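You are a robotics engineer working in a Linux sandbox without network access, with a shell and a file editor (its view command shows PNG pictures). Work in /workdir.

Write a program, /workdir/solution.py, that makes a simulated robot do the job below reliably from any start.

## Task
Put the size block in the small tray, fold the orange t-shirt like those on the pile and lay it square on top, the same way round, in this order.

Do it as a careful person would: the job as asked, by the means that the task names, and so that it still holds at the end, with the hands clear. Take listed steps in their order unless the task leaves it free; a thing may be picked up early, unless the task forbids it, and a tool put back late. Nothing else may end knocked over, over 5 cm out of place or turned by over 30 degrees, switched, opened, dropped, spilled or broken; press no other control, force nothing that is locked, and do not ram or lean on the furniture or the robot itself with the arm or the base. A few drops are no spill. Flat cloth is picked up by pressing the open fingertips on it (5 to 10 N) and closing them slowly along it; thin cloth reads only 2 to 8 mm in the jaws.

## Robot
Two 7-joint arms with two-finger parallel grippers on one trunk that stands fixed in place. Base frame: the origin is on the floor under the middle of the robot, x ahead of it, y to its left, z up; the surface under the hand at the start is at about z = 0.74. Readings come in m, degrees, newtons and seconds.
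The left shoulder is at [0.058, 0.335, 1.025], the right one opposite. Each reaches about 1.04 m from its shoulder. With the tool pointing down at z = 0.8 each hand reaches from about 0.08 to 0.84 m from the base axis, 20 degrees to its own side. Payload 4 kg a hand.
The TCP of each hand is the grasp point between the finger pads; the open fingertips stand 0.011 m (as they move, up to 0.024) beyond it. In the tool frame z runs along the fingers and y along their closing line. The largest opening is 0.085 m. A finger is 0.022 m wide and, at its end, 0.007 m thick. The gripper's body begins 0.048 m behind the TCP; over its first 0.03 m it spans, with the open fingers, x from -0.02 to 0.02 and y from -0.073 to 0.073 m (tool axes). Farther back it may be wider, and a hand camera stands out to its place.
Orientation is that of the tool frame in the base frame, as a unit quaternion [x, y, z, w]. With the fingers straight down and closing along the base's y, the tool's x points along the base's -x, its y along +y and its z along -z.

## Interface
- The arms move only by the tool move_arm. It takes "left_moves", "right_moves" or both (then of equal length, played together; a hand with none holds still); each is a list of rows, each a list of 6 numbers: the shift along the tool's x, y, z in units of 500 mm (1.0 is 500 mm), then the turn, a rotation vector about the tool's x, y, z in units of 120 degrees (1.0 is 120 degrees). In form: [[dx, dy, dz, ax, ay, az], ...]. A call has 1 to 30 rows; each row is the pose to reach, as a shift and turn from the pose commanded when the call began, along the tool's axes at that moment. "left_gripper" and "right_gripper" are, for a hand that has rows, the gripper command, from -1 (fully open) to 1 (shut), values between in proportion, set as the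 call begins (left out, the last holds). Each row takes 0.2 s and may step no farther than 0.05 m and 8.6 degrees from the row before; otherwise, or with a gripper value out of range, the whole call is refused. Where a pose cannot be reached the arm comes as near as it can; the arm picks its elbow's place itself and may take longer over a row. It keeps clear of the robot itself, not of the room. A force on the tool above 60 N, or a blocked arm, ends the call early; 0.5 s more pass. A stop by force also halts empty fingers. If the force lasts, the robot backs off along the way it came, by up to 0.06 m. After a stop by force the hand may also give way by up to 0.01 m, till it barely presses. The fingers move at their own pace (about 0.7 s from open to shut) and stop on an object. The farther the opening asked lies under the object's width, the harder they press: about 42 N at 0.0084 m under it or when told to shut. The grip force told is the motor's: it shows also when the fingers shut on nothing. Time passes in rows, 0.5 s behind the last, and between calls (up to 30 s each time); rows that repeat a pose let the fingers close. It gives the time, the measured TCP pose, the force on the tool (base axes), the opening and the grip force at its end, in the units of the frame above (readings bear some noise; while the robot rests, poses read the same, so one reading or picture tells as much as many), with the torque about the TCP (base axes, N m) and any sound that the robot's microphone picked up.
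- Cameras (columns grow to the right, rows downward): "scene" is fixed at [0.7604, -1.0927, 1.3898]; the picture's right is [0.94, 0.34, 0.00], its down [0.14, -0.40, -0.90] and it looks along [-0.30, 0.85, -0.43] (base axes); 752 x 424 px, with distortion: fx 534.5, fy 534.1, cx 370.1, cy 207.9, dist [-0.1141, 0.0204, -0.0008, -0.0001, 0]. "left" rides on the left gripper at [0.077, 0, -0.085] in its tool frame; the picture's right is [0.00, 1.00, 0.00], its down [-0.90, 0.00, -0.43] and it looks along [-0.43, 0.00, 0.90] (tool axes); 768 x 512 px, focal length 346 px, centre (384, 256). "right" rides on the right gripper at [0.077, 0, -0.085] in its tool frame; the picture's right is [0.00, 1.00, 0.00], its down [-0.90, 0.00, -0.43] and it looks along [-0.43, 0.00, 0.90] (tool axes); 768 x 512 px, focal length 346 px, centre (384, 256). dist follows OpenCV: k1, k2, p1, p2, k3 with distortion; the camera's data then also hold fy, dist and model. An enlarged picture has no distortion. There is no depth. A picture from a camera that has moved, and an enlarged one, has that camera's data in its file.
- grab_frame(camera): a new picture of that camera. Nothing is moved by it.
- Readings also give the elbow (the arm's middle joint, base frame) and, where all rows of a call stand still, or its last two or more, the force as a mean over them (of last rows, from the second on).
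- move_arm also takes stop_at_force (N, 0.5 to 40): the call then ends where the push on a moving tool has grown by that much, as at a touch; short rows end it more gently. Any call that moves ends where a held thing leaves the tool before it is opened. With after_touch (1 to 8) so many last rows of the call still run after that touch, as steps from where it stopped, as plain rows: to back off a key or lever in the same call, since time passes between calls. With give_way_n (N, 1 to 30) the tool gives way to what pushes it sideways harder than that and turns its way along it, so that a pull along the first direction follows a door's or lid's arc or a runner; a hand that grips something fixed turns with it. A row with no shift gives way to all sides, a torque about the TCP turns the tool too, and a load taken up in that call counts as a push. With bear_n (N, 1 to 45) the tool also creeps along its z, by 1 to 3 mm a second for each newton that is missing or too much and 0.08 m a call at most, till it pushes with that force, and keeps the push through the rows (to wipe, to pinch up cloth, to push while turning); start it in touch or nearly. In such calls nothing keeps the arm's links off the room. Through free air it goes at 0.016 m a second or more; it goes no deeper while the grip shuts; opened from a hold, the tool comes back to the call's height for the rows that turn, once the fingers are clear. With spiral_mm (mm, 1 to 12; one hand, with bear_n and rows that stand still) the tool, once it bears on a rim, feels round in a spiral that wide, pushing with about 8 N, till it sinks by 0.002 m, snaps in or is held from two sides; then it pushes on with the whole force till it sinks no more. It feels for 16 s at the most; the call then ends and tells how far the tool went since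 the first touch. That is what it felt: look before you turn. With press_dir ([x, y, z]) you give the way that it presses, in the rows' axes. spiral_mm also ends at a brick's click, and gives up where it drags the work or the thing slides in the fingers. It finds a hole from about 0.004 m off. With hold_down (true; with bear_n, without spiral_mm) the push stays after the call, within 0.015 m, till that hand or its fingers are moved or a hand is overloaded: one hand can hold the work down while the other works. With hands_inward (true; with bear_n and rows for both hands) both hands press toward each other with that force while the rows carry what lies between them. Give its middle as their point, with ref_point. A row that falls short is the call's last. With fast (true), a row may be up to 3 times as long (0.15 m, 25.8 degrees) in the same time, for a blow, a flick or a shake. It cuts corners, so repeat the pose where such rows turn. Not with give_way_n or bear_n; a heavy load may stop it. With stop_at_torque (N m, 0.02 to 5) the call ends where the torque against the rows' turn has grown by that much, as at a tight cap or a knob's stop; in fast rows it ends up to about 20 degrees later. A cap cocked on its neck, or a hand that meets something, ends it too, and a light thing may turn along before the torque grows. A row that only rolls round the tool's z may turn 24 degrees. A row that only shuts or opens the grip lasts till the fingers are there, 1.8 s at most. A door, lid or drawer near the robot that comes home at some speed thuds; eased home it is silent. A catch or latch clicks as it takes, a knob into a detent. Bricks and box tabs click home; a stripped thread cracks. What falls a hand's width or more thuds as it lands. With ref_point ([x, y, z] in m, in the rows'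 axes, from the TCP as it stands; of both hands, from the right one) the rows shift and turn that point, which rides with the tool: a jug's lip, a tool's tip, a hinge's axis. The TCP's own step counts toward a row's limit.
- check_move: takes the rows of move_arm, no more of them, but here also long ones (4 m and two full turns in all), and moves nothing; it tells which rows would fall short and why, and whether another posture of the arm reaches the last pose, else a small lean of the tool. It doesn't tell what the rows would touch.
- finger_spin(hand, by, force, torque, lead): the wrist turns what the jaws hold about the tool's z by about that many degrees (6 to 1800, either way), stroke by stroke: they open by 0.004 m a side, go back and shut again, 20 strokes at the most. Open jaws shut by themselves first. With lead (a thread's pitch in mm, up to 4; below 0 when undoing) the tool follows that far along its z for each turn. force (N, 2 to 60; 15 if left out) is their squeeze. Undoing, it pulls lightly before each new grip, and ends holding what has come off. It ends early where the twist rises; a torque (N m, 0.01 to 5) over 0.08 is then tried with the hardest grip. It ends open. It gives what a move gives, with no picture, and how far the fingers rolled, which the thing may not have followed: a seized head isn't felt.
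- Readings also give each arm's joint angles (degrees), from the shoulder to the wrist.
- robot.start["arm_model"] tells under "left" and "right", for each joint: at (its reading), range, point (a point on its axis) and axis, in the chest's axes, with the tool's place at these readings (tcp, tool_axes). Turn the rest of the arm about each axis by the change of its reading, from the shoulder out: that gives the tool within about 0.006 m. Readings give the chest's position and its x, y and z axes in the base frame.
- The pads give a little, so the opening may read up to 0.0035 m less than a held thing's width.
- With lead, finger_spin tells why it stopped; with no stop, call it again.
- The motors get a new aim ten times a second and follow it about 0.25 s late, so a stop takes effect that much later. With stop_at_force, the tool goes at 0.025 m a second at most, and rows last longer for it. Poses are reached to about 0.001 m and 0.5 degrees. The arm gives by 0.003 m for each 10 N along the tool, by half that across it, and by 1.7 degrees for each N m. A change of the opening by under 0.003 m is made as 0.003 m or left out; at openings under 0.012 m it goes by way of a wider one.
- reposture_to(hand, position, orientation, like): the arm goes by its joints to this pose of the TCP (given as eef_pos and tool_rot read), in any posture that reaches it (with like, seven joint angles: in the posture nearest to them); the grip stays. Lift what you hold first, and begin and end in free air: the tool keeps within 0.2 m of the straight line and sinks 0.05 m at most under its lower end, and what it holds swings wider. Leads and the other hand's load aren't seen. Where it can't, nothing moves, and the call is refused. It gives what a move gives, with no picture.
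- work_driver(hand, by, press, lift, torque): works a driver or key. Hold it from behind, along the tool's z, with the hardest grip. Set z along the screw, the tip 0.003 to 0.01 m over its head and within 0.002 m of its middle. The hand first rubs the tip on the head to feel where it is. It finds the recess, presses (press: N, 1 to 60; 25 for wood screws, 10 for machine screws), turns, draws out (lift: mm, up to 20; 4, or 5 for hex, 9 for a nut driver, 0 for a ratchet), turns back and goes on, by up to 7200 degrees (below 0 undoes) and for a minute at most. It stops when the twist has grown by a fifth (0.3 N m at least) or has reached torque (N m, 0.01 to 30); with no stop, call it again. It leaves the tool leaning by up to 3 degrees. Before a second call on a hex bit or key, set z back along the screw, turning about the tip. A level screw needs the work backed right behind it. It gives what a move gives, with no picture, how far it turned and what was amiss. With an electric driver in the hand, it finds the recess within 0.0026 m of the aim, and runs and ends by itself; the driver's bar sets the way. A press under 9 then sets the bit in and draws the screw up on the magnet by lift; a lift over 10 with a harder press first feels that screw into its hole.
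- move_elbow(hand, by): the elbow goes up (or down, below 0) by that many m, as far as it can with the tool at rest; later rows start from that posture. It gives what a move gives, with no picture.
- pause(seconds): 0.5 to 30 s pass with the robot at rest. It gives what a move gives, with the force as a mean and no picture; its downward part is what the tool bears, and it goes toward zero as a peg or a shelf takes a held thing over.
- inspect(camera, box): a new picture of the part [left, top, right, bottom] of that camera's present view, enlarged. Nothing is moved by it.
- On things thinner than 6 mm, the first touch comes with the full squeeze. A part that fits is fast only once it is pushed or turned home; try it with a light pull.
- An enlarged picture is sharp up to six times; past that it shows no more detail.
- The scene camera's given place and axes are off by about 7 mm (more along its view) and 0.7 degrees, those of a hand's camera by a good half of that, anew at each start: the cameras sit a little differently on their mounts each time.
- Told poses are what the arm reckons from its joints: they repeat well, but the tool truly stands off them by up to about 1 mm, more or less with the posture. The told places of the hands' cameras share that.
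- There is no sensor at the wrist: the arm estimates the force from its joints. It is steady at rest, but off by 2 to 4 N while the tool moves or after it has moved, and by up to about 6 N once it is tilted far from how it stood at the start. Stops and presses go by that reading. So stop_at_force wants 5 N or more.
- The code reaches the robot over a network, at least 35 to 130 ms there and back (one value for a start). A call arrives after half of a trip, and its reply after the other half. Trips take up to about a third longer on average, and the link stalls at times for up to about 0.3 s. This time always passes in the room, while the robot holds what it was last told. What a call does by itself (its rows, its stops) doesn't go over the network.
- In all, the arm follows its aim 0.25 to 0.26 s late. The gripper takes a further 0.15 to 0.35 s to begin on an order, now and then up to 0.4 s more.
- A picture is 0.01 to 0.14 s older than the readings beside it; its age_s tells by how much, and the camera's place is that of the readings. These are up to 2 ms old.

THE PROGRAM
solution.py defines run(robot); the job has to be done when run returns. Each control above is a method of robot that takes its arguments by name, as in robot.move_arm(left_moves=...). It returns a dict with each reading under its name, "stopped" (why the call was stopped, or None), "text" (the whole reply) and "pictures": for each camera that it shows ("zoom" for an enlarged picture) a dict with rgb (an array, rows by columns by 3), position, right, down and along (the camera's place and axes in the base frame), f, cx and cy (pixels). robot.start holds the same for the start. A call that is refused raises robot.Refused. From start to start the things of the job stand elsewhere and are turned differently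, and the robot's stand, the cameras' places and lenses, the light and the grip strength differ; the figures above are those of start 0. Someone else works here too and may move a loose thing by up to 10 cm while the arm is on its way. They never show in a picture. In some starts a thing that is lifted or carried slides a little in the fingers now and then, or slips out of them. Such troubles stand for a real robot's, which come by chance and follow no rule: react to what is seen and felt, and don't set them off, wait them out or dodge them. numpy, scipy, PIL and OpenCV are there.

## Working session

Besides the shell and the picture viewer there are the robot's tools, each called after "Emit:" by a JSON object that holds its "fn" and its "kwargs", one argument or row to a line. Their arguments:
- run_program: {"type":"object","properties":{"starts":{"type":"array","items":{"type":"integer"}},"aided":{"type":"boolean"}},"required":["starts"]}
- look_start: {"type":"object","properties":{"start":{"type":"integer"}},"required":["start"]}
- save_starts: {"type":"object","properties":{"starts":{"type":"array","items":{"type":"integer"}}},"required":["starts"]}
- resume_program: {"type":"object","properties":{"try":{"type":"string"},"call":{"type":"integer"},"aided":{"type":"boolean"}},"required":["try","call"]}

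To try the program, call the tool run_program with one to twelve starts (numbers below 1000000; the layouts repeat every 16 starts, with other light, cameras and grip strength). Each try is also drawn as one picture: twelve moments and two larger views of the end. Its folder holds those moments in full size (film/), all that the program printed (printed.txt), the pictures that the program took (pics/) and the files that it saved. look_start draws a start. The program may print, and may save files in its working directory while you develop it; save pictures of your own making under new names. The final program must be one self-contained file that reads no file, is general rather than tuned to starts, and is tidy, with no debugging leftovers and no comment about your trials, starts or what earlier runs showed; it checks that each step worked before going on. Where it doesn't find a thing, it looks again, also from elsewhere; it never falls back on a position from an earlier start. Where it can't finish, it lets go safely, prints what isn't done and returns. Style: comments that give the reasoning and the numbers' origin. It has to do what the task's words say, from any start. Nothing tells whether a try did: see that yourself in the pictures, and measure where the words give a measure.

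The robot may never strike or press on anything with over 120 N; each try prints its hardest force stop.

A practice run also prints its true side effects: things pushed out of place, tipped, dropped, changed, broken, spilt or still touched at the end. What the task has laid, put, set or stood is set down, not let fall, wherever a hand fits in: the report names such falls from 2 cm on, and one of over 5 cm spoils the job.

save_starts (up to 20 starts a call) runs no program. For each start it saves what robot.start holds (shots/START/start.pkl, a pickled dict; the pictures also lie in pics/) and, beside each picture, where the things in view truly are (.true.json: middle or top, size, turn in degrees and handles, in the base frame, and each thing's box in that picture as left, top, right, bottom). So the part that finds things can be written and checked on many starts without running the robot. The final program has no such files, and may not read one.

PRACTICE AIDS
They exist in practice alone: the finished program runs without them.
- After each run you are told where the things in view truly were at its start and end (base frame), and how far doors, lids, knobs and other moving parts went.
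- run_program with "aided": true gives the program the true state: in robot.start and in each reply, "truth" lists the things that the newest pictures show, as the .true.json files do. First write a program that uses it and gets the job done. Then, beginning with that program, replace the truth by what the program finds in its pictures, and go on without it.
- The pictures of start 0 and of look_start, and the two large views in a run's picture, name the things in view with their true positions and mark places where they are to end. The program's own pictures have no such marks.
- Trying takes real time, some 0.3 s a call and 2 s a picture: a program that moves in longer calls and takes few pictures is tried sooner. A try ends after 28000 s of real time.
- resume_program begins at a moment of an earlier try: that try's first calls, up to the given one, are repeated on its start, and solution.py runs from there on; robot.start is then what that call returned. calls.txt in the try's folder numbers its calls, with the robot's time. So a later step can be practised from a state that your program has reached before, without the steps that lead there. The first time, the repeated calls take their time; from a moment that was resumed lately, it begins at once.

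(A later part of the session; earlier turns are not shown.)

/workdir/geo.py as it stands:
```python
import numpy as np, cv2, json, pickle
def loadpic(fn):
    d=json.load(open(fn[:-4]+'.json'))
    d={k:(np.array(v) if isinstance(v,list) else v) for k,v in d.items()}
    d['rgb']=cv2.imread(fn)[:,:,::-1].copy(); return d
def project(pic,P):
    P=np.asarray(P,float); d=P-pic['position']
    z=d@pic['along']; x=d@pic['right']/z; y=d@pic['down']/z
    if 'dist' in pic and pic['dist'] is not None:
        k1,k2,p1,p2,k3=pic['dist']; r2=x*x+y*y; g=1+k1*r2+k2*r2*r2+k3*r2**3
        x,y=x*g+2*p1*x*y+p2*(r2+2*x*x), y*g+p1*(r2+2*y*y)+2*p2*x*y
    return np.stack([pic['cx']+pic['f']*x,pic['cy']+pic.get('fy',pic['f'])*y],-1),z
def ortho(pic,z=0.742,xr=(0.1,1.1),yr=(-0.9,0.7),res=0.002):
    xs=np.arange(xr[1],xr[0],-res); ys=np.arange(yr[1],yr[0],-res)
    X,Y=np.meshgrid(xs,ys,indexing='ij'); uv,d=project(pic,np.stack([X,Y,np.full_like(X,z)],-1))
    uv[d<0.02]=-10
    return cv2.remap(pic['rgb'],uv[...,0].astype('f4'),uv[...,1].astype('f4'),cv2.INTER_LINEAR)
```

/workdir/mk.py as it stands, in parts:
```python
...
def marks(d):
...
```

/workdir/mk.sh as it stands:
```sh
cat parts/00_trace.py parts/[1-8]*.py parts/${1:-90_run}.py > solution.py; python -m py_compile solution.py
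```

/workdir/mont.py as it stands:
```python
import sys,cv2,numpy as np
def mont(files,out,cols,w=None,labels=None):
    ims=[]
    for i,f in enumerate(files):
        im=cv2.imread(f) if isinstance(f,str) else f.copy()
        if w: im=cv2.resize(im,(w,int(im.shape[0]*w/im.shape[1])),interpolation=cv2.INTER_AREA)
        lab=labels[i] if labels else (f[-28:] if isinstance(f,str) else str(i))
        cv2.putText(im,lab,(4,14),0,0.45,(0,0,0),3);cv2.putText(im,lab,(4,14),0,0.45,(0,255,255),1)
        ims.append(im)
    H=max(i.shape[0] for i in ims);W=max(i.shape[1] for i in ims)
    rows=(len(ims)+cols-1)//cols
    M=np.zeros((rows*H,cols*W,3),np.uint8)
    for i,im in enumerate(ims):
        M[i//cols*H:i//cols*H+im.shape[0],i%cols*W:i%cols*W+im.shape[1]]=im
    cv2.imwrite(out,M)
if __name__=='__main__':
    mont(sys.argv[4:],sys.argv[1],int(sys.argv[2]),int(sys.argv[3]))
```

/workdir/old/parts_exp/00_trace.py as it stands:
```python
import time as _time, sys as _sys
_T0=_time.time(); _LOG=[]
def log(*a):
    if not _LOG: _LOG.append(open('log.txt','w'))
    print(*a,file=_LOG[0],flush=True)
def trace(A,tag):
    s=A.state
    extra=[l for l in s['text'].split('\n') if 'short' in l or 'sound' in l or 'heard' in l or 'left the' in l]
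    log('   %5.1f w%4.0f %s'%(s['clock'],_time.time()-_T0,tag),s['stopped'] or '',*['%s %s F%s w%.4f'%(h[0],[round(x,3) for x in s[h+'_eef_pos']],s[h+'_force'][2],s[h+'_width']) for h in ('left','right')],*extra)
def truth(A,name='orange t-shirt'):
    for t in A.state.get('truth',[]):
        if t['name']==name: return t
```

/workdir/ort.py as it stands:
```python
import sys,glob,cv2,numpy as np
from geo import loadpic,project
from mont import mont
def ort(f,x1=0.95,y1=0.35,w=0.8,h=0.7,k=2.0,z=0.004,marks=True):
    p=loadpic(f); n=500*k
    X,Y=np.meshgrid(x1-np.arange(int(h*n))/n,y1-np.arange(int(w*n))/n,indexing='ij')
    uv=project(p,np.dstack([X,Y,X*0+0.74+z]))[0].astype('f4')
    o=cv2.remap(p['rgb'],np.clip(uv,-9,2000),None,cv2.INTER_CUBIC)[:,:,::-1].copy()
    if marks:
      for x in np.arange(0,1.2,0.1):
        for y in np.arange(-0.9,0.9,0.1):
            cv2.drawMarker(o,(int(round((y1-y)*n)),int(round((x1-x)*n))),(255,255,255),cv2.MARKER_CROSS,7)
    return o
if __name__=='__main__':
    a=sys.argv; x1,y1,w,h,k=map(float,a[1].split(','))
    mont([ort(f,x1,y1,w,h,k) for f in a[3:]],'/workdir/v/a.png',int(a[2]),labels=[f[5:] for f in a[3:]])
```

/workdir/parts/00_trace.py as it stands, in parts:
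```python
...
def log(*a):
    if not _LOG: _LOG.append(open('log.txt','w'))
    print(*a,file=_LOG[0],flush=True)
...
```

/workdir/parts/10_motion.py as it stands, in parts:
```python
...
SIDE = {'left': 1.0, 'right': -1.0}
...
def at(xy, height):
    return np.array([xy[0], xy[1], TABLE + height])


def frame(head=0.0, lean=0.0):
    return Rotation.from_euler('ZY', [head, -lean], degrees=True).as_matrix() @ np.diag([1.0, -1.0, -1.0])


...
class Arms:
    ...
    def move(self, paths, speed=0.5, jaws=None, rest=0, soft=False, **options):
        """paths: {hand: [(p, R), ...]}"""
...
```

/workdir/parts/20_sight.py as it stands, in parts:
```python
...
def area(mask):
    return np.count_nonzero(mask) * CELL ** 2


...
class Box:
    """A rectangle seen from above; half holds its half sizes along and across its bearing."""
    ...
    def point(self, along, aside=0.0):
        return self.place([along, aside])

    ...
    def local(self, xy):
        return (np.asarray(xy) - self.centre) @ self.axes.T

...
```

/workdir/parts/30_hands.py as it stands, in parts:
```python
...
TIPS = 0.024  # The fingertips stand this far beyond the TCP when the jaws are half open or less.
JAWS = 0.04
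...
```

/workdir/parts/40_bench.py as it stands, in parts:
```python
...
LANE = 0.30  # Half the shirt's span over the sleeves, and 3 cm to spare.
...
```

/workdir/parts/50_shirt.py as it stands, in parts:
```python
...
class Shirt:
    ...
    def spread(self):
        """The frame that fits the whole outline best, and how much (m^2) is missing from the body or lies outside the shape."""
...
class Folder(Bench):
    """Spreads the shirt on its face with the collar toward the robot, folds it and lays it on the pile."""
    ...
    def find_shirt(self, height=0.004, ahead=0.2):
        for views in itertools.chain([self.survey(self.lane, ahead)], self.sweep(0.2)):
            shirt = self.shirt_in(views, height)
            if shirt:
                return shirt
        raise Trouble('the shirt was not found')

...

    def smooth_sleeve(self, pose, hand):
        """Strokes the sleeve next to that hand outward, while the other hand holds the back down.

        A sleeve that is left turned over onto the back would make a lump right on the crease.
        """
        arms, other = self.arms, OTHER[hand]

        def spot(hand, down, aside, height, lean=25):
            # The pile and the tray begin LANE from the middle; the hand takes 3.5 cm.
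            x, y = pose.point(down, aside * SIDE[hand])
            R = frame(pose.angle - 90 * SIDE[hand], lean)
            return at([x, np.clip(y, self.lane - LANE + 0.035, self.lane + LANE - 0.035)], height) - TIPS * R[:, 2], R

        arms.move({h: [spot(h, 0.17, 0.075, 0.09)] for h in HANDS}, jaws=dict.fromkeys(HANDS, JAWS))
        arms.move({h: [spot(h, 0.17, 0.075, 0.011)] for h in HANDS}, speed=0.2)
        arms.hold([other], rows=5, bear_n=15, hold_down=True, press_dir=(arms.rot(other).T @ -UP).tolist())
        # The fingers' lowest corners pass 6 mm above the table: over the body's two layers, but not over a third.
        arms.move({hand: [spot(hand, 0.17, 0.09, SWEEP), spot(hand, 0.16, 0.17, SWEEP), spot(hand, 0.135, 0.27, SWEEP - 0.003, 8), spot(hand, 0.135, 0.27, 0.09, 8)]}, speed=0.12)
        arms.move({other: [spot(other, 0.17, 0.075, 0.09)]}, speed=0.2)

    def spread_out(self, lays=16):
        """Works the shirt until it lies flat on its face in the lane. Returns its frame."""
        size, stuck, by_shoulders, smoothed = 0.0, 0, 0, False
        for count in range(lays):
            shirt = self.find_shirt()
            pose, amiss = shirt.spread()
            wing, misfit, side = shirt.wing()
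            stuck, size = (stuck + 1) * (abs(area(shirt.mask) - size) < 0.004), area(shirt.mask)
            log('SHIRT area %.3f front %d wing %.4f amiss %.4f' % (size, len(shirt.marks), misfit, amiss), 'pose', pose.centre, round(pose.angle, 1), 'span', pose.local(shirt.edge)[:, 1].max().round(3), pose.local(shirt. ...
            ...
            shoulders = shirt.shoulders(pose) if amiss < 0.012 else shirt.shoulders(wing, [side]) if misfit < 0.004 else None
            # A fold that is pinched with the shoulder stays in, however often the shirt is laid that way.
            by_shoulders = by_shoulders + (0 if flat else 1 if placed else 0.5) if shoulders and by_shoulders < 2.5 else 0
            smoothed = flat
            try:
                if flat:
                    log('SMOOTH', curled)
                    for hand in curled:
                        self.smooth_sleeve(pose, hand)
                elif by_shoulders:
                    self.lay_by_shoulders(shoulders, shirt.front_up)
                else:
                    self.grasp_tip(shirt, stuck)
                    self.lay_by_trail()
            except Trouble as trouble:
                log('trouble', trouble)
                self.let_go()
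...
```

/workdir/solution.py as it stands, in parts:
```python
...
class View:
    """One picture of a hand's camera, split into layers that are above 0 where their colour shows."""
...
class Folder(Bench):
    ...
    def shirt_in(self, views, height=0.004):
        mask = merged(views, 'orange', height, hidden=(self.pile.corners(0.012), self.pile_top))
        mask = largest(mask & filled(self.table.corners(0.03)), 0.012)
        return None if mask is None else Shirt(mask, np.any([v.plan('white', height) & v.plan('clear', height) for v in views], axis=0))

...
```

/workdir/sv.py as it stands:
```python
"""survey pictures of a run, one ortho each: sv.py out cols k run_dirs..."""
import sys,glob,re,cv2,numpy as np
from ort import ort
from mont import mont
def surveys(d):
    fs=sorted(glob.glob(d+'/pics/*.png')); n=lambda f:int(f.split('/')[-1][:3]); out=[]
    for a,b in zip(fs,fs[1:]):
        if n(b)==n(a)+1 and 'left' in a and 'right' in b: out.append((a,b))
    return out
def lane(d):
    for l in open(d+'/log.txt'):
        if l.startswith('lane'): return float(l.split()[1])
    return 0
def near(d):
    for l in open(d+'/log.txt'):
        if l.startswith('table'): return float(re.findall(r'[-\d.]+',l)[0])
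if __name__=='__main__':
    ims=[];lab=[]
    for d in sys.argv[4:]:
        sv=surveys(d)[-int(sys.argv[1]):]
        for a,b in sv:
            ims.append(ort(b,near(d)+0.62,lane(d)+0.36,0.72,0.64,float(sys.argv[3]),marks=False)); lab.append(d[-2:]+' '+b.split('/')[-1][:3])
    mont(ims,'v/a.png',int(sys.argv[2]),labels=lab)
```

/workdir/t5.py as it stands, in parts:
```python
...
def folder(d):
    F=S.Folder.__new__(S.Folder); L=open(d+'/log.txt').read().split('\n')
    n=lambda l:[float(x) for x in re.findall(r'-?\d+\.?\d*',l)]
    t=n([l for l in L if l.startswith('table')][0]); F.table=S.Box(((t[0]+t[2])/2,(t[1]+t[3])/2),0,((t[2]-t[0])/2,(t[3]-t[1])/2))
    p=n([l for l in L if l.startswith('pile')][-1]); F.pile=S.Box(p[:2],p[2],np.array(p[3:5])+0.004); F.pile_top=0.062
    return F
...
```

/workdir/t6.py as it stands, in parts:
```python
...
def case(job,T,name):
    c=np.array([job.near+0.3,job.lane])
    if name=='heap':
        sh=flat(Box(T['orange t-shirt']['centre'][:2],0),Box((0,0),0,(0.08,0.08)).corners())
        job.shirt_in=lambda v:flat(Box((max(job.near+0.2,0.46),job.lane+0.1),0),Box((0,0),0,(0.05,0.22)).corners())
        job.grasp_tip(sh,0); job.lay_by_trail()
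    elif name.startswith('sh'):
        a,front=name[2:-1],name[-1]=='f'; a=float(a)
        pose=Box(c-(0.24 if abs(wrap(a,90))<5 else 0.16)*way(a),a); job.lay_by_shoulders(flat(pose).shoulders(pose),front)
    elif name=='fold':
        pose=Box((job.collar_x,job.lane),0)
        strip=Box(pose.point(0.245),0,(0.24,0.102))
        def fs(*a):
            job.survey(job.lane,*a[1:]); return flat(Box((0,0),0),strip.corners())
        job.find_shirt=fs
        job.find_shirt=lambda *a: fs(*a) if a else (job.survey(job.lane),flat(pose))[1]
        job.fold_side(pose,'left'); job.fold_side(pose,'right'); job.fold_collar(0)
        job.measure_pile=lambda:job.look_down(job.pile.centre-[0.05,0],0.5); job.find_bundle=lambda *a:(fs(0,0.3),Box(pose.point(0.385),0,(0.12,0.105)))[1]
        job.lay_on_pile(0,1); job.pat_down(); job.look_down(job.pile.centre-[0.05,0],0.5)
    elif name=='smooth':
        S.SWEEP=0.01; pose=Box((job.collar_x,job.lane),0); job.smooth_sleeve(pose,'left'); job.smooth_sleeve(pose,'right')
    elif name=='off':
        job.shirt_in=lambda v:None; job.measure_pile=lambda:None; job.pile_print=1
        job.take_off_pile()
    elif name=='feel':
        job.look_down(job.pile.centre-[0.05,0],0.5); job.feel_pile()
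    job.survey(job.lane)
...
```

```bash
cd /workdir && cp -r parts old/parts_027 && python - <<'E'
import re
p='parts/50_shirt.py'; s=open(p).read()
a=s.index('    def smooth_sleeve'); b=s.index('    def spread_out')
s=s[:a]+'''    def open_sleeve(self, pose, hand, lean=-5, low=0.008, high=0.022):
        """Turns the sleeve next to that hand, which lies turned over onto the back, out again with a stroke of the fingers."""
        R = frame(pose.angle - 90 * SIDE[hand], lean)

        def spot(down, aside, height):
            # The pile and the tray begin LANE from the middle; the hand takes 3.5 cm.
            x, y = pose.point(down, aside * SIDE[hand])
            return at([x, np.clip(y, self.lane - LANE + 0.035, self.lane + LANE - 0.035)], height) - TIPS * R[:, 2], R

        self.arms.move({hand: [spot(0.18, 0.075, 0.09)]}, jaws={hand: JAWS})
        self.arms.move({hand: [spot(0.18, 0.075, low)]}, speed=0.2)
        self.arms.move({hand: [spot(0.18, 0.14, low), spot(0.175, 0.18, high), spot(0.155, 0.25, high), spot(0.15, 0.265, 0.12)]}, speed=0.12)

'''+s[b:]
s=s.replace('self.smooth_sleeve(pose, hand)','self.open_sleeve(pose, hand)')
open(p,'w').write(s)
p='t6.py'; s=open(p).read()
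s=s.replace("S.SWEEP=0.01; pose=Box((job.collar_x,job.lane),0); job.smooth_sleeve(pose,'left'); job.smooth_sleeve(pose,'right')","pose=Box((job.collar_x,job.lane),0); import os; L=float(os.environ.get('L',-5)); job.open_sleeve(pose,'left',L); job.open_sleeve(pose,'right',L)")
open(p,'w').write(s)
E
cat > parts/x6.py <<'E'


def run(robot):
    np.set_printoptions(precision=3, suppress=True, linewidth=300)
    job = Folder(robot)
    job.table = Box((0.563, -0.136), 0, (0.314, 0.593))
    job.pile, job.pile_top, job.pile_print = Box((0.555, -0.394), 7.0, (0.116, 0.105)), 0.062, 1
    pose = Box((0.27, 0.036), -3.2)
    job.open_sleeve(pose, 'left', 0, 0.008, 0.022)
    job.open_sleeve(pose, 'right', -15, 0.01, 0.022)
    shirt = job.find_shirt()
    pose, amiss = shirt.spread()
    log('SHIRT area %.3f amiss %.4f' % (area(shirt.mask), amiss), 'pose', pose.centre, round(pose.angle, 1), 'span', pose.local(shirt.edge)[:, 1].max().round(3), pose.local(shirt.edge)[:, 1].min().round(3))
E
sh mk.sh x6 && (L=0 python t6.py 0,3,7,8,9,12,13,15 smooth & L=-15 python t6.py 0,3,7,8,9,12,13,15 smooth; wait); sed -n 155,160p runs/027_start125/calls.txt
```

```text
0 smooth t 14 gap 0.063@7 sw [37, 40]  []
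0 smooth t 15 gap 0.131@7 sw [15, 47]  []
3 smooth t 14 gap 0.062@7 sw [23, 36]  []
3 smooth t 15 gap 0.131@7 sw [26, 15]  []
7 smooth t 14 gap 0.063@7 sw [47, 38]  []
7 smooth t 14 gap 0.131@7 sw [52, 50]  []
8 smooth t 14 gap 0.063@6 sw [17, 17]  []
8 smooth t 14 gap 0.131@6 sw [21, 22]  []
9 smooth t 14 gap 0.063@7 sw [27, 36]  []
9 smooth t 15 gap 0.131@7 sw [35, 12]  []
12 smooth t 14 gap 0.063@7 sw [39, 47]  []
12 smooth t 14 gap 0.131@7 sw [50, 51]  []
13 smooth t 14 gap 0.063@6 sw [21, 25]  []
13 smooth t 14 gap 0.131@6 sw [26, 30]  []
15 smooth t 14 gap 0.131@6 sw [36, 31]  []
15 smooth t 14 gap 0.063@6 sw [26, 25]  []
155 289.3 s move_arm
156 289.4 s grab_frame
157 289.6 s grab_frame
158 295.0 s reposture_to
159 299.4 s reposture_to
160 301.6 s move_arm
```

Emit:
{"fn": "resume_program", "kwargs": {
  "try": "runs/027_start125",
  "call": 159,
  "aided": true
}}

```text
start 125: the program ran to its end; ended at 316 s after 10 calls; force stops 0; side effects: none; picture: runs/028_start125/film.png
truly, at the start (base frame, m): size block middle [0.531, -0.399, 0.811], turned -74.0 degrees; tee dish top [0.478, 0.225, 0.744], turned -11.0 degrees; orange t-shirt middle [0.529, -0.011, 0.773], its own corners (two of the hem, then the upper outer ends) [[0.51, -0.059, 0.775], [0.497, -0.037, 0.741], [0.53, 0.03, 0.741], [0.57, -0.123, 0.751]], the middle of its top edge [0.592, -0.008, 0.742], 17% lying open; small tray middle [0.478, 0.225, 0.748], turned -11.0 degrees; folded orange t-shirt middle [0.556, -0.393, 0.792], turned -82.0 degrees; folded orange t-shirt middle [0.562, -0.393, 0.771], turned -80.0 degrees; folded orange t-shirt middle [0.567, -0.386, 0.75], turned -83.0 degrees
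truly, at the end (base frame, m): size block middle [0.481, 0.39, 0.753], turned -1.0 degrees; tee dish top [0.48, 0.392, 0.744], turned 0.0 degrees; orange t-shirt middle [0.501, 0.023, 0.745], its own corners (two of the hem, then the upper outer ends) [[0.744, 0.156, 0.742], [0.729, -0.152, 0.747], [0.395, -0.216, 0.746], [0.462, 0.164, 0.763]], the middle of its top edge [0.302, 0.04, 0.742], 87% lying open
```

```bash
cd /workdir; cat runs/028_start125/log.txt | cut -c1-200; ls runs/028_start125/pics runs/028_start125/film; cat > rs.py <<'E'
import sys,glob
from ort import ort
from mont import mont
ims=[];lab=[]
for f in ['runs/027_start125/pics/188_right.png']+[sorted(glob.glob(d+'/pics/*right.png'))[-1] for d in sys.argv[1:]]:
    ims.append(ort(f,0.8,0.33,0.62,0.56,1.5,marks=False)); lab.append(f[5:])
mont(ims,'v/a.png',4,labels=lab)
E
python rs.py runs/028_start125
```

```text
   301.4 w 765 move 5 rows  |l 0.454 0.101 0.854 F-1.8 w40.5 q-11,69,-88,99,69,85,7 s76 |r 0.410 -0.116 1.213 F-0.4 w85.3 q-24,20,-95,77,40,95,-63 s34
   302.6 w 766 move 3 rows  |l 0.454 0.100 0.772 F-0.8 w40.5 q-10,76,-82,102,78,79,3 s75 |r 0.410 -0.116 1.212 F0.1 w85.3 q-24,20,-94,77,40,95,-63 s34
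   305.6 w 774 move 12 rows  |l 0.434 0.289 0.885 F-1.4 w40.5 q-41,65,-96,112,64,86,22 s77 |r 0.410 -0.116 1.212 F0.0 w85.3 q-24,20,-94,77,40,95,-63 s34
   307.4 w 776 move 5 rows  |l 0.434 0.289 0.885 F0.5 w40.5 q-41,65,-96,112,64,86,22 s77 |r 0.447 -0.042 0.853 F1.4 w39.7 q10,68,-78,82,66,97,-1 s69
   308.5 w 777 move 2 rows  |l 0.434 0.289 0.885 F-0.3 w40.5 q-41,65,-96,112,64,86,22 s77 |r 0.445 -0.043 0.774 F0.3 w39.7 q10,74,-74,86,72,91,-5 s69
   311.7 w 785 move 12 rows  |l 0.434 0.289 0.885 F0.2 w40.5 q-41,65,-96,112,64,86,22 s77 |r 0.405 -0.230 0.884 F-0.3 w39.7 q-19,60,-87,110,62,93,-0 s67
   313.0 w 787 move 3 rows  |l 0.409 0.204 1.112 F-2.5 w40.5 q-30,44,-108,85,44,106,24 s71 |r 0.409 -0.155 1.111 F0.9 w39.7 q-6,38,-85,74,43,113,18 s54
   315.1 w 788 move 6 rows  |l 0.410 0.164 1.212 F-1.2 w84.8 q-72,5,-111,82,18,82,-38 s5 |r 0.409 -0.114 1.213 F1.0 w85.3 q8,2,-37,78,17,84,-44 s3
SHIRT area 0.158 amiss 0.0008 pose [0.27  0.046] -3.8 span 0.209 -0.257
runs/028_start125/film:
00_0s.png
01_26s.png
02_47s.png
03_68s.png
04_89s.png
05_108s.png
06_140s.png
07_168s.png
08_198s.png
09_236s.png
10_277s.png
11_316s.png

runs/028_start125/pics:
202_left.json
202_left.png
203_right.json
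203_right.png
```

View /workdir/v/a.png

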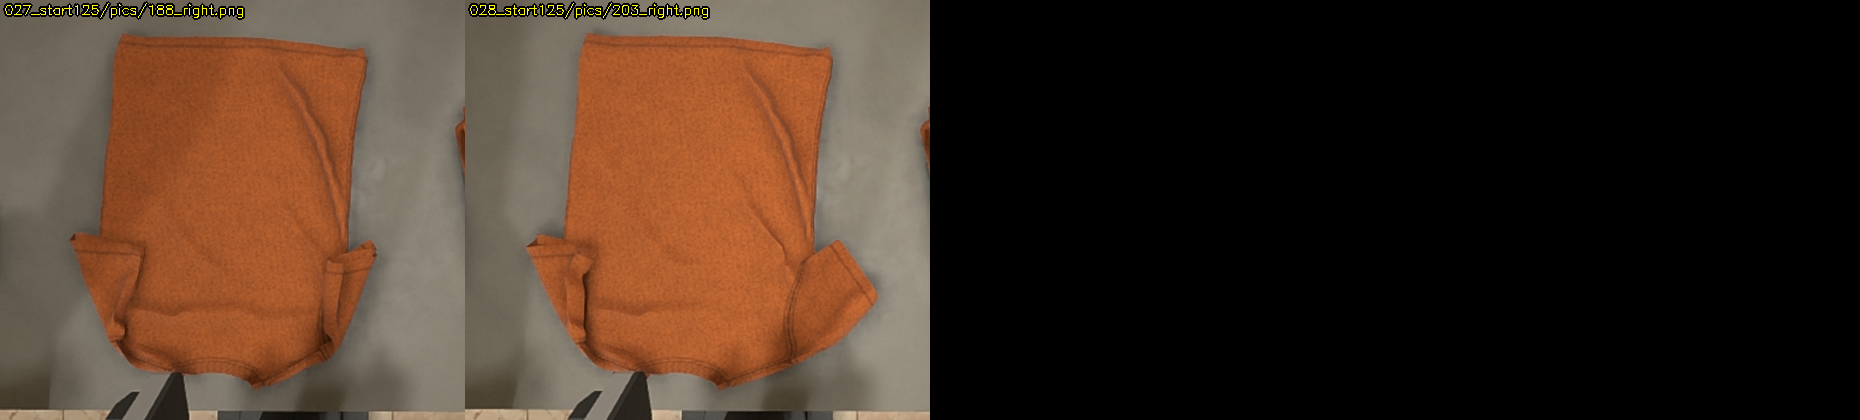

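```bash
cd /workdir && sed -i "s/job.open_sleeve(pose, 'left', 0, 0.008, 0.022)/job.open_sleeve(pose, 'left', -15, 0.009, 0.014)/; s/job.open_sleeve(pose, 'right', -15, 0.01, 0.022)/job.open_sleeve(pose, 'right', 0, 0.008, 0.012)/" parts/x6.py && sh mk.sh x6
```

```text
(no output)
```

Emit:
{"fn": "resume_program", "kwargs": {
  "try": "runs/027_start125",
  "call": 159,
  "aided": true
}}

```text
start 125: the program ran to its end; ended at 316 s after 10 calls; force stops 0; side effects: none; picture: runs/029_start125/film.png
truly, at the start (base frame, m): size block middle [0.531, -0.399, 0.811], turned -74.0 degrees; tee dish top [0.478, 0.225, 0.744], turned -11.0 degrees; orange t-shirt middle [0.529, -0.011, 0.773], its own corners (two of the hem, then the upper outer ends) [[0.51, -0.059, 0.775], [0.497, -0.037, 0.741], [0.53, 0.03, 0.741], [0.57, -0.123, 0.751]], the middle of its top edge [0.592, -0.008, 0.742], 17% lying open; small tray middle [0.478, 0.225, 0.748], turned -11.0 degrees; folded orange t-shirt middle [0.556, -0.393, 0.792], turned -82.0 degrees; folded orange t-shirt middle [0.562, -0.393, 0.771], turned -80.0 degrees; folded orange t-shirt middle [0.567, -0.386, 0.75], turned -83.0 degrees
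truly, at the end (base frame, m): size block middle [0.481, 0.39, 0.753], turned -1.0 degrees; tee dish top [0.48, 0.392, 0.744], turned 0.0 degrees; orange t-shirt middle [0.471, -0.089, 0.745], its own corners (two of the hem, then the upper outer ends) [[0.704, 0.08, 0.75], [0.707, -0.247, 0.749], [0.413, -0.248, 0.77], [0.381, 0.166, 0.754]], the middle of its top edge [0.272, -0.089, 0.742], 85% lying open
```

```bash
cd /workdir && sed -i "s/job.open_sleeve(pose, 'left', .*/job.open_sleeve(pose, 'left', -25, 0.011, 0.022)/; s/job.open_sleeve(pose, 'right', .*/job.open_sleeve(pose, 'right', -15, 0.009, 0.014)/" parts/x6.py && sh mk.sh x6
```

```text
(no output)
```

Emit:
{"fn": "resume_program", "kwargs": {
  "try": "runs/027_start125",
  "call": 159,
  "aided": true
}}

```text
start 125: the program ran to its end; ended at 316 s after 10 calls; force stops 0; side effects: none; picture: runs/030_start125/film.png
truly, at the start (base frame, m): size block middle [0.531, -0.399, 0.811], turned -74.0 degrees; tee dish top [0.478, 0.225, 0.744], turned -11.0 degrees; orange t-shirt middle [0.529, -0.011, 0.773], its own corners (two of the hem, then the upper outer ends) [[0.51, -0.059, 0.775], [0.497, -0.037, 0.741], [0.53, 0.03, 0.741], [0.57, -0.123, 0.751]], the middle of its top edge [0.592, -0.008, 0.742], 17% lying open; small tray middle [0.478, 0.225, 0.748], turned -11.0 degrees; folded orange t-shirt middle [0.556, -0.393, 0.792], turned -82.0 degrees; folded orange t-shirt middle [0.562, -0.393, 0.771], turned -80.0 degrees; folded orange t-shirt middle [0.567, -0.386, 0.75], turned -83.0 degrees
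truly, at the end (base frame, m): size block middle [0.481, 0.39, 0.753], turned -1.0 degrees; tee dish top [0.48, 0.392, 0.744], turned 0.0 degrees; orange t-shirt middle [0.5, 0.026, 0.744], its own corners (two of the hem, then the upper outer ends) [[0.744, 0.156, 0.742], [0.729, -0.152, 0.747], [0.388, -0.222, 0.748], [0.4, 0.296, 0.752]], the middle of its top edge [0.301, 0.04, 0.742], 92% lying open
```

```bash
cd /workdir && grep -h SHIRT runs/0{29,30}_start125/log.txt; python rs.py runs/0{28,29,30}_start125
```

```text
SHIRT area 0.154 amiss 0.0028 pose [ 0.247 -0.095] 1.4 span 0.264 -0.199
SHIRT area 0.167 amiss 0.0009 pose [0.267 0.041] -2.7 span 0.267 -0.261
```

View /workdir/v/a.png

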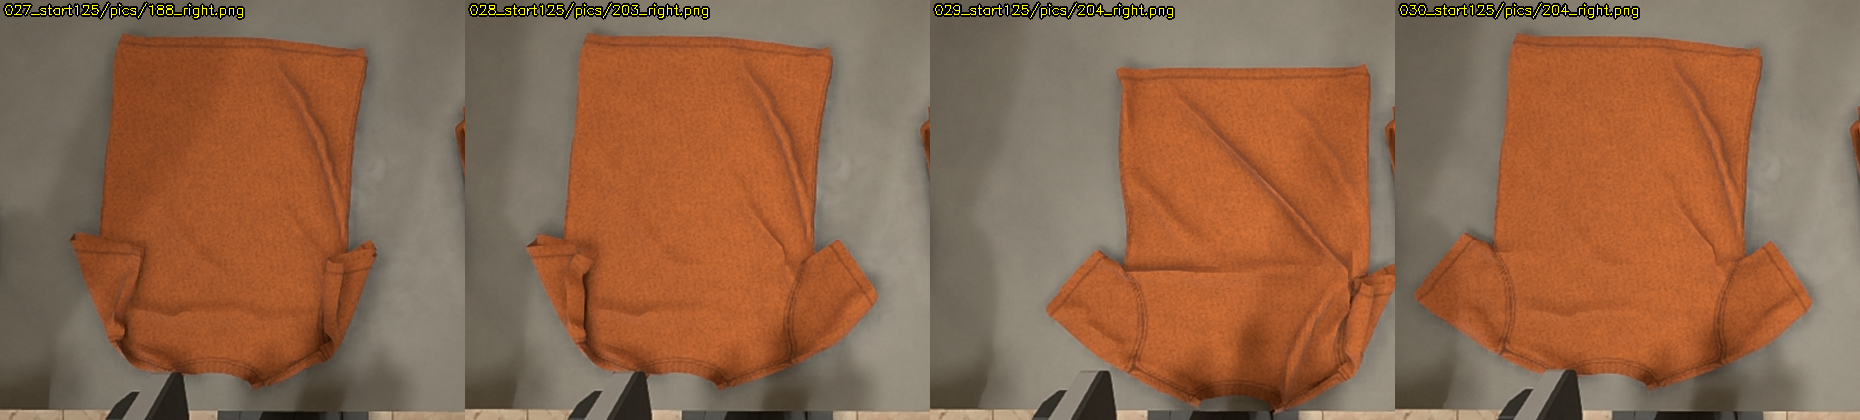

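```bash
cd /workdir && cat cre.py; cat endm.py; N=-5 python mk.py 5 1.2 'CREASE|STRIP|BUNDLE|SHIRT' runs/027_start120; python endm.py runs/026_start* runs/027_start120
```

```text
"""crease positions of the strips: cre.py k dirs (k: index of the flat survey from the end)"""
import sys,re,numpy as np
import solution as S
from geo import loadpic
from t5 import folder
from sv import surveys
np.set_printoptions(precision=3,suppress=True,linewidth=200)
for d in sys.argv[1:]:
    L=open(d+'/log.txt').read(); 
    if 'STRIP' not in L: continue
    F=folder(d); sh=[]
    for a,b in surveys(d)[-9:]:
        s=F.shirt_in([S.View(loadpic(f),0.085) for f in (a,b)],0.007)
        if s is not None: sh.append(s)
    i=max(i for i,s in enumerate(sh) if S.area(s.mask)>0.142); pose=sh[i].spread()[0]
    for side in (1,-1):
        lo=pose.local(sh[i].edge)*[1,side]; down,out=pose.axes[0],side*pose.axes[1]
        t=[pose.local(sh[i].tip(out-k*down,lo[:,0]<0.16))*[1,side] for k in (0.3,0.7)]
        ls=pose.local(sh[i+2].edge)*[1,side]
        print(d[-3:],'%2d'%side,'tips',t[0],t[1],'crease',np.array([ls[np.abs(ls[:,0]-x)<0.015,1].max() for x in (0.045,0.08,0.13,0.2,0.25,0.35,0.45)]))
"""true end measures in the frame of the measured pile: endm.py dirs"""
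import sys,ast,re,numpy as np
import solution as S
from t5 import folder
np.set_printoptions(precision=3,suppress=True,linewidth=200)
for d in sys.argv[1:]:
    L=open(d+'/log.txt').read().split('\n'); F=folder(d); P=F.pile.facing(0)
    for l in [l for l in L if l.startswith('END') and '{' in l][-1:]:
        t=ast.literal_eval(l[l.index('{'):]); c=P.local(np.array(t['corners'])[:,:2]); o=P.local(np.array(t['own_corners'])[:,:2])
        print(d[-3:],'half',P.half,'corners',(c*1000).round().astype(int).tolist(),'neck',P.local(t['neck'][:2]),t['neck'][2],'hem',(o[:2]*1000).round().astype(int).tolist(),'top',t['top_z'])
109 half [0.119 0.108] corners [[-120, 94], [-118, -104], [99, -120], [123, 107]] neck [ 0.121 -0.02 ] 0.804 hem [[50, 34], [49, -31]] top 0.845
110 half [0.116 0.105] corners [[-110, 95], [-105, -105], [102, -115], [109, 86]] neck [ 0.117 -0.003] 0.804 hem [[84, 33], [70, -16]] top 0.853
112 half [0.118 0.106] corners [[-116, 111], [-116, -108], [84, -131], [122, 91]] neck [ 0.127 -0.01 ] 0.8 hem [[30, 62], [29, -79]] top 0.841
113 half [0.117 0.106] corners [[-116, -98], [113, -117], [103, 107], [-112, 102]] neck [0.126 0.002] 0.802 hem [[61, 57], [66, -53]] top 0.839
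114 half [0.117 0.106] corners [[-119, -97], [113, -101], [120, 101], [-113, 95]] neck [ 0.125 -0.001] 0.802 hem [[46, 47], [28, -61]] top 0.844
117 half [0.116 0.105] corners [[-110, -95], [115, -102], [108, 118], [-109, 94]] neck [ 0.135 -0.011] 0.796 hem [[77, 42], [84, -37]] top 0.839
118 half [0.117 0.106] corners [[-116, 99], [-120, -89], [111, -111], [106, 103]] neck [0.118 0.007] 0.805 hem [[44, 20], [53, -64]] top 0.839
119 half [0.118 0.107] corners [[-106, -107], [95, -131], [116, 113], [-117, 99]] neck [ 0.129 -0.001] 0.795 hem [[74, 37], [70, -34]] top 0.838
120 half [0.119 0.108] corners [[-121, -93], [112, -98], [107, 112], [-125, 95]] neck [0.122 0.001] 0.803 hem [[82, 16], [54, -59]] top 0.832
```

View /workdir/v/a.png

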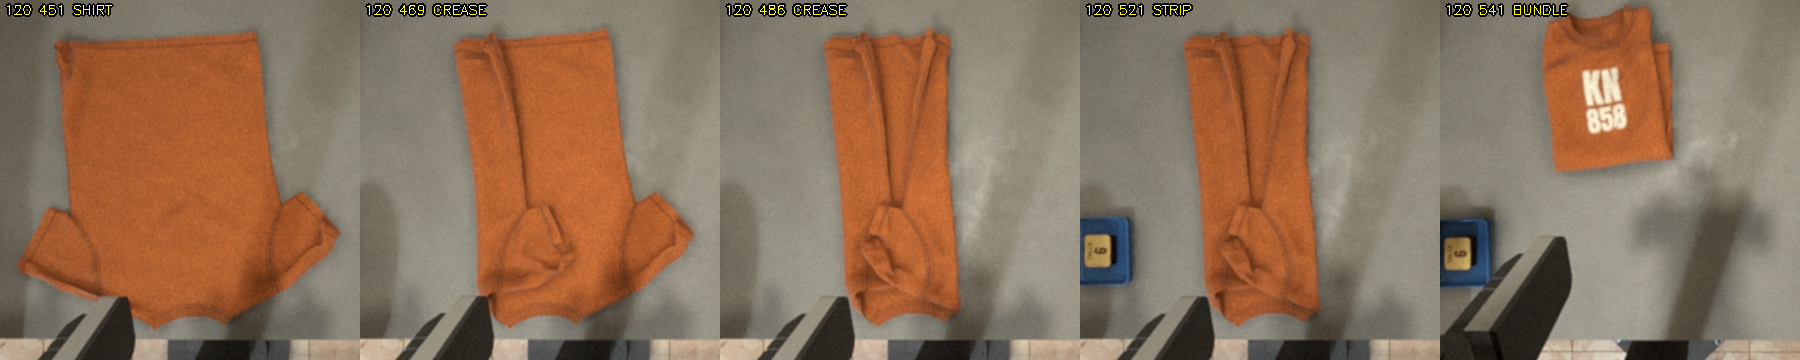

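```bash
cd /workdir && cat parts/20_sight.py; cat smoke.py
```

```text
# ---------------------------------------------------------------- sight

# Pictures are laid onto a map of the table with 2 mm cells, about a pixel from the survey height.
# It covers all that the arms can reach.
CELL = 0.002
MAP_CORNER = np.array([1.12, 0.8])
GRID = MAP_CORNER - CELL * np.moveaxis(np.indices((520, 900)), 0, -1)


def cells(xy):
    """(column, row) in the map."""
    return ((MAP_CORNER - np.asarray(xy, float)) / CELL)[..., ::-1]


def sample(layer, xy):
    return ndimage.map_coordinates(layer, np.moveaxis(cells(xy), -1, 0)[::-1], order=1, mode='nearest')


def filled(polygon):
    corners = np.round(cells(polygon) * 8).astype(np.int32)
    return cv2.fillPoly(np.zeros(GRID.shape[:2], np.uint8), [corners], 1, shift=3) > 0


def hull(points):
    return cv2.convexHull(np.asarray(points, np.float32))[:, 0].astype(float)


def outside(mask):
    """Distance to the mask's outline, below 0 inside."""
    out, within = (cv2.distanceTransform(m.astype(np.uint8), cv2.DIST_L2, 5).clip(0, 999) for m in (~mask, mask))
    return (out - within - 0.5 * np.sign(out - within)) * CELL


def grown(mask, by):
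    return outside(mask) < by


def area(mask):
    return np.count_nonzero(mask) * CELL ** 2


def largest(mask, least):
    """The largest patch of the mask, its holes filled; None if it covers under `least` m^2."""
    labels, count = ndimage.label(mask)
    if count:
        patch = labels == 1 + np.bincount(labels.ravel())[1:].argmax()
        if area(patch) >= least:
            return ndimage.binary_fill_holes(patch)
    return None


def outline(mask):
    found = cv2.findContours(mask.astype(np.uint8), cv2.RETR_EXTERNAL, cv2.CHAIN_APPROX_NONE)[0]
    return MAP_CORNER - CELL * max(found, key=len)[:, 0, ::-1]


class Box:
    """A rectangle seen from above; half holds its half sizes along and across its bearing."""

    def __init__(self, centre, angle, half=(0, 0)):
        self.centre, self.angle, self.half = np.array(centre, float), float(angle), np.array(half, float)
        self.axes = np.array([way(angle), way(angle + 90)])

    @classmethod
    def fit(cls, mask):
        """The rectangle that most of the outline lies on, with its bearing along the longer side."""
        points = outline(mask)
        centre, size, angle = cv2.minAreaRect(points.astype(np.float32))
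        best = optimize.least_squares(lambda q: cls(q[:2], q[2] * 500, q[3:]).distance(points),
                                      [*centre, angle / 500, size[0] / 2, size[1] / 2], loss='cauchy', f_scale=0.003).x
        box = cls(best[:2], best[2] * 500, best[3:] + CELL / 2)
        return box if box.half[0] >= box.half[1] else box.facing(box.angle + 90)

    def facing(self, angle):
        """The same rectangle, with that one of its four bearings which is nearest to the angle."""
        quarters = round(wrap(angle - self.angle) / 90)
        return Box(self.centre, wrap(self.angle + 90 * quarters), self.half[::-1] if quarters % 2 else self.half)

    def point(self, along, aside=0.0):
        return self.place([along, aside])

    def place(self, local):
        return self.centre + np.asarray(local) @ self.axes

    def local(self, xy):
        return (np.asarray(xy) - self.centre) @ self.axes.T

    def corners(self, margin=0.0):
        return self.centre + np.array([[1, 1], [1, -1], [-1, -1], [-1, 1]]) * (self.half + margin) @ self.axes

    def distance(self, xy):
        return (np.abs(self.local(xy)) - self.half).max(-1)


class View:
    """One picture of a hand's camera, split into layers that are above 0 where their colour shows."""

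    def __init__(self, picture, jaws, grey=None, mount=np.zeros(6)):
        """mount: how the camera is shifted and turned from its told place, in its own axes."""
        told = np.array([picture['right'], picture['down'], picture['along']], float)
        self.eye = picture['position'] + mount[:3] @ told
        self.axes = Rotation.from_rotvec(mount[3:]).as_matrix().T @ told
        lens = np.array([[picture['f'], 0, picture['cx']], [0, picture['f'], picture['cy']], [0, 0, 1]], float)
        self.projection = lens @ self.axes
        rgb = cv2.GaussianBlur(np.asarray(picture['rgb'])[..., :3].astype(np.float32), (0, 0), 0.7) + 1
        rows, columns = np.indices(rgb.shape[:2])
        down, aside = (rows - picture['cy']) / picture['f'], np.abs(columns - picture['cx']) / picture['f']
        # The fingers fill the lower part of the picture; wide open, they leave a gap in the middle.
        clear = (down < 0.12) | (aside < 0.27) & (down < 0.55) if jaws > 0.08 else down < 0.07
        # The table is grey, so its colour tells the camera's cast.
        if grey is None:
            pale = (down < 0.07) & (aside < 0.5) & (rgb.min(-1) > 0.65 * rgb.max(-1))
            grey = np.median(rgb[pale], axis=0) if pale.any() else np.full(3, 128, np.float32)
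        self.grey = grey
        r, g, b = np.moveaxis(rgb / grey, -1, 0)
        warm, red = (r - b) / (r + b), (r - g) / (r + g)
        # The cloth reads warm 0.48 and red 0.28, the table 0, floor and wall warm 0.1 and more.
        # Each threshold lies half way, where the edge between two colours is.
        orange = np.minimum(red / 0.15, warm / 0.24) - 1
        # The print's green is 1.15 times the red of the cloth around it, the table's only 0.75 times.
        cloth = (orange > 0).astype(np.float32)
        around = (cv2.blur(r * cloth, (31, 31)) + 0.01) / (cv2.blur(cloth, (31, 31)) + 0.001)
        self.layers = {
            'clear': clear - 0.5,
            'orange': orange,
            'yellow': np.minimum(warm - 0.14, g - b - 0.58 * (r - b)),
            'blue': -warm - 0.14,
            'white': g - 0.93 * around,
            'bare': np.minimum(0.055 - np.abs(cv2.blur(warm, (3, 3))), g - 0.35)}

    def plan(self, layer, height):
        """Where on the map the layer shows, if it lies that high above the table."""
        ground = np.column_stack([[0, -CELL, 0], [-CELL, 0, 0], at(MAP_CORNER, height) - self.eye])
        return cv2.warpPerspective(self.layers[layer].astype(np.float32), self.projection @ ground, GRID.shape[1::-1],
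                                   flags=cv2.INTER_LINEAR | cv2.WARP_INVERSE_MAP, borderValue=-1) > 0

    def shadow(self, points, top, height):
        """The part of the map at that height which an upright prism hides from this camera."""
        spread = (self.eye[2] - TABLE - height) / (self.eye[2] - TABLE - top)
        return filled(hull(np.vstack([points, self.eye[:2] + spread * (points - self.eye[:2])])))


def merged(views, layer, height, hidden=None):
    """What the views show of a layer. Two cameras disagree by some mm; their outlines are averaged."""
    seen = [v.plan('clear', height) for v in views]
    if hidden is not None:
        seen = [s & ~v.shadow(*hidden, height) for s, v in zip(seen, views)]
    masks = [v.plan(layer, height) & s for s, v in zip(seen, views)]
    anywhere = np.any(masks, axis=0)
    return sum(outside(np.where(s, m, anywhere)) for s, m in zip(seen, masks)) < 0


def mount_error(sightings):
    """The shift and turn of a camera on its mount that make its rays to one mark meet; None if they don't.

    sightings: (view, the point on its ray where the mark seemed to be). Rays are trusted to 0.7 mm;
    the mount is off by about 3 mm and 0.3 degrees about each axis.
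    """
    def misses(q):
        turn = Rotation.from_rotvec(q[3:6]).as_matrix()
        return np.concatenate([np.cross(v.axes @ (q[6:] - v.eye) - q[:3], turn @ v.axes @ unit(seen - v.eye))
                               for v, seen in sightings])

    start = np.r_[np.zeros(6), np.mean([seen for _, seen in sightings], axis=0)]
    best = optimize.least_squares(lambda q: np.r_[misses(q) / 0.0007, q[:3] / 0.003, q[3:6] / 0.005], start,
                                  loss='soft_l1', f_scale=2, x_scale=0.001).x
    log('mount', best[:3] * 1000, np.degrees(best[3:6]), best[6:], 1000 * np.linalg.norm(misses(best).reshape(-1, 3), axis=1))
    return best[:6] if np.abs(misses(best)).max() < 0.004 else None


def table_top(views):
    """The table, whose edges run along the base's axes: scanned outward from under the hands."""
    seen = np.sum([v.plan('clear', 0) for v in views], axis=0)
    top = np.sum([v.plan('clear', 0) & (v.plan('bare', 0) | v.plan('orange', 0) | v.plan('blue', 0)) for v in views], axis=0)
    middle = np.mean([v.eye[:2] for v in views], axis=0) + [0.08, -0.1]
    column, row = cells(middle).astype(int)

    def run(share, start):
        off = np.flatnonzero(np.r_[True, share < 0.6, True]) - 1
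        return off[off < start].max() + 0.5, off[off > start].min() - 0.5

    columns = slice(column - 175, column + 175)
    ends = run(top[:, columns].sum(1) / seen[:, columns].sum(1).clip(1), row)
    rows = slice(int(ends[0]), int(ends[1]))
    far, near = MAP_CORNER[0] - CELL * np.array(ends)
    left, right = MAP_CORNER[1] - CELL * np.array(run(top[rows].sum(0) / seen[rows].sum(0).clip(1), column))
    return Box([(far + near) / 2, (left + right) / 2], 0, [(far - near) / 2, (left - right) / 2])
"""runs the whole program on the dry robot with recorded pictures (025_start106), to catch Python errors"""
import sys,glob,inspect
from dry import *
from solution import *
from geo import loadpic
np.set_printoptions(precision=3,suppress=True)
d='runs/025_start106'
S.log=lambda *a: None if str(a[0]).startswith('   ') else print(*a)
Q={'get_ready':[8,9,11,12],'pick_block':[25],'set_block':[35],'block_to_tray':[14,15,18,19,45,46,50,51],'measure_pile':[53,90],'calibrate':[57,58,61,63,66,67,71,72,76,77,81,82,87,88],
 'slide_tray':[103,104],'make_room':[95,96,98,99,119,120],'restore_tray':[119,120,95,96],'lay_by_trail':[138],'spread_out':[123,124,157,158,178,179,198,199],'fold_side':[198,199,215,216,215,216,229,230],
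 'lies_square':[272],'end_views':[272],'take_off_pile':[245,246],'fold_collar':[229,230],'find_bundle':[245,246],'three_views':[272],'fold_onto_pile':[229,230]}
N=dict.fromkeys(Q,0)
class R(Dry):
    def grab_frame(s,camera):
        fn=next(f.function for f in inspect.stack(0) if f.function in Q); q=Q[fn]; i=N[fn]; N[fn]+=1
        if i>=len(q): tail=q[-2:] if len(q)>1 and fn!='measure_pile' else q[-1:]; n=tail[(i-len(q))%len(tail)]
        else: n=q[i]
        f=glob.glob(f'{d}/pics/{n:03d}_*.png')[0]
        if camera not in f: print('!! wanted',fn,camera,f)
        st=s.state(''); st['pictures']={camera:loadpic(f)}; st[camera+'_width']=0.085; return st
    def state(s,text):
        st=Dry.state(s,text)
        for h in HANDS: st[h+'_width']=0.04
        return st
D=R({h:POSTURE for h in HANDS}); D.shorts=[]
for a in sys.argv[1:]: exec(a)
S.run(D); print('shorts',D.shorts)
```

```bash
cd /workdir && cat > tv.py <<'E'
import sys,re
from mk import *
from geo import loadpic
import solution as S
from t5 import folder
for d in sys.argv[2:]:
    M=[m for m in marks(d) if re.match('SHIRT|SMOOTH',m[0])]; F=folder(d)
    idx=[i for i,m in enumerate(M) if m[0].startswith('SMOOTH')][:int(sys.argv[1])]
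    out=[]
    for i in idx:
        l,a,b=M[i-1]
        sh=F.shirt_in([S.View(loadpic(f),0.085) for f in (a,b) if f]); pose,_=sh.spread()
        for side in (1,-1):
            lo=pose.local(sh.edge)*[1,side]
            out.append('/'.join('%3.0f'%(1000*lo[np.abs(lo[:,0]-x)<0.01,1].max()) for x in (0.10,0.13,0.16)))
    print(d[-3:],*out,sep='   ')
E
python tv.py 2 runs/027_start12{1,2,3,4,5,6,8,9}
```

```text
121   208/215/219   199/209/215   165/176/185   181/182/182
122   188/201/212   190/192/190   226/241/221   248/257/233
123   166/177/186   216/224/229   206/215/218   210/209/209
124   193/207/217   181/191/201   210/223/229   154/161/151
125   165/181/195   167/178/186   174/183/194   180/191/202
126   169/179/188   214/229/227   217/232/237   163/178/191
128   178/188/195   171/176/181   186/183/185   170/187/200
129   215/224/224   196/216/223   223/234/228   176/182/185
```

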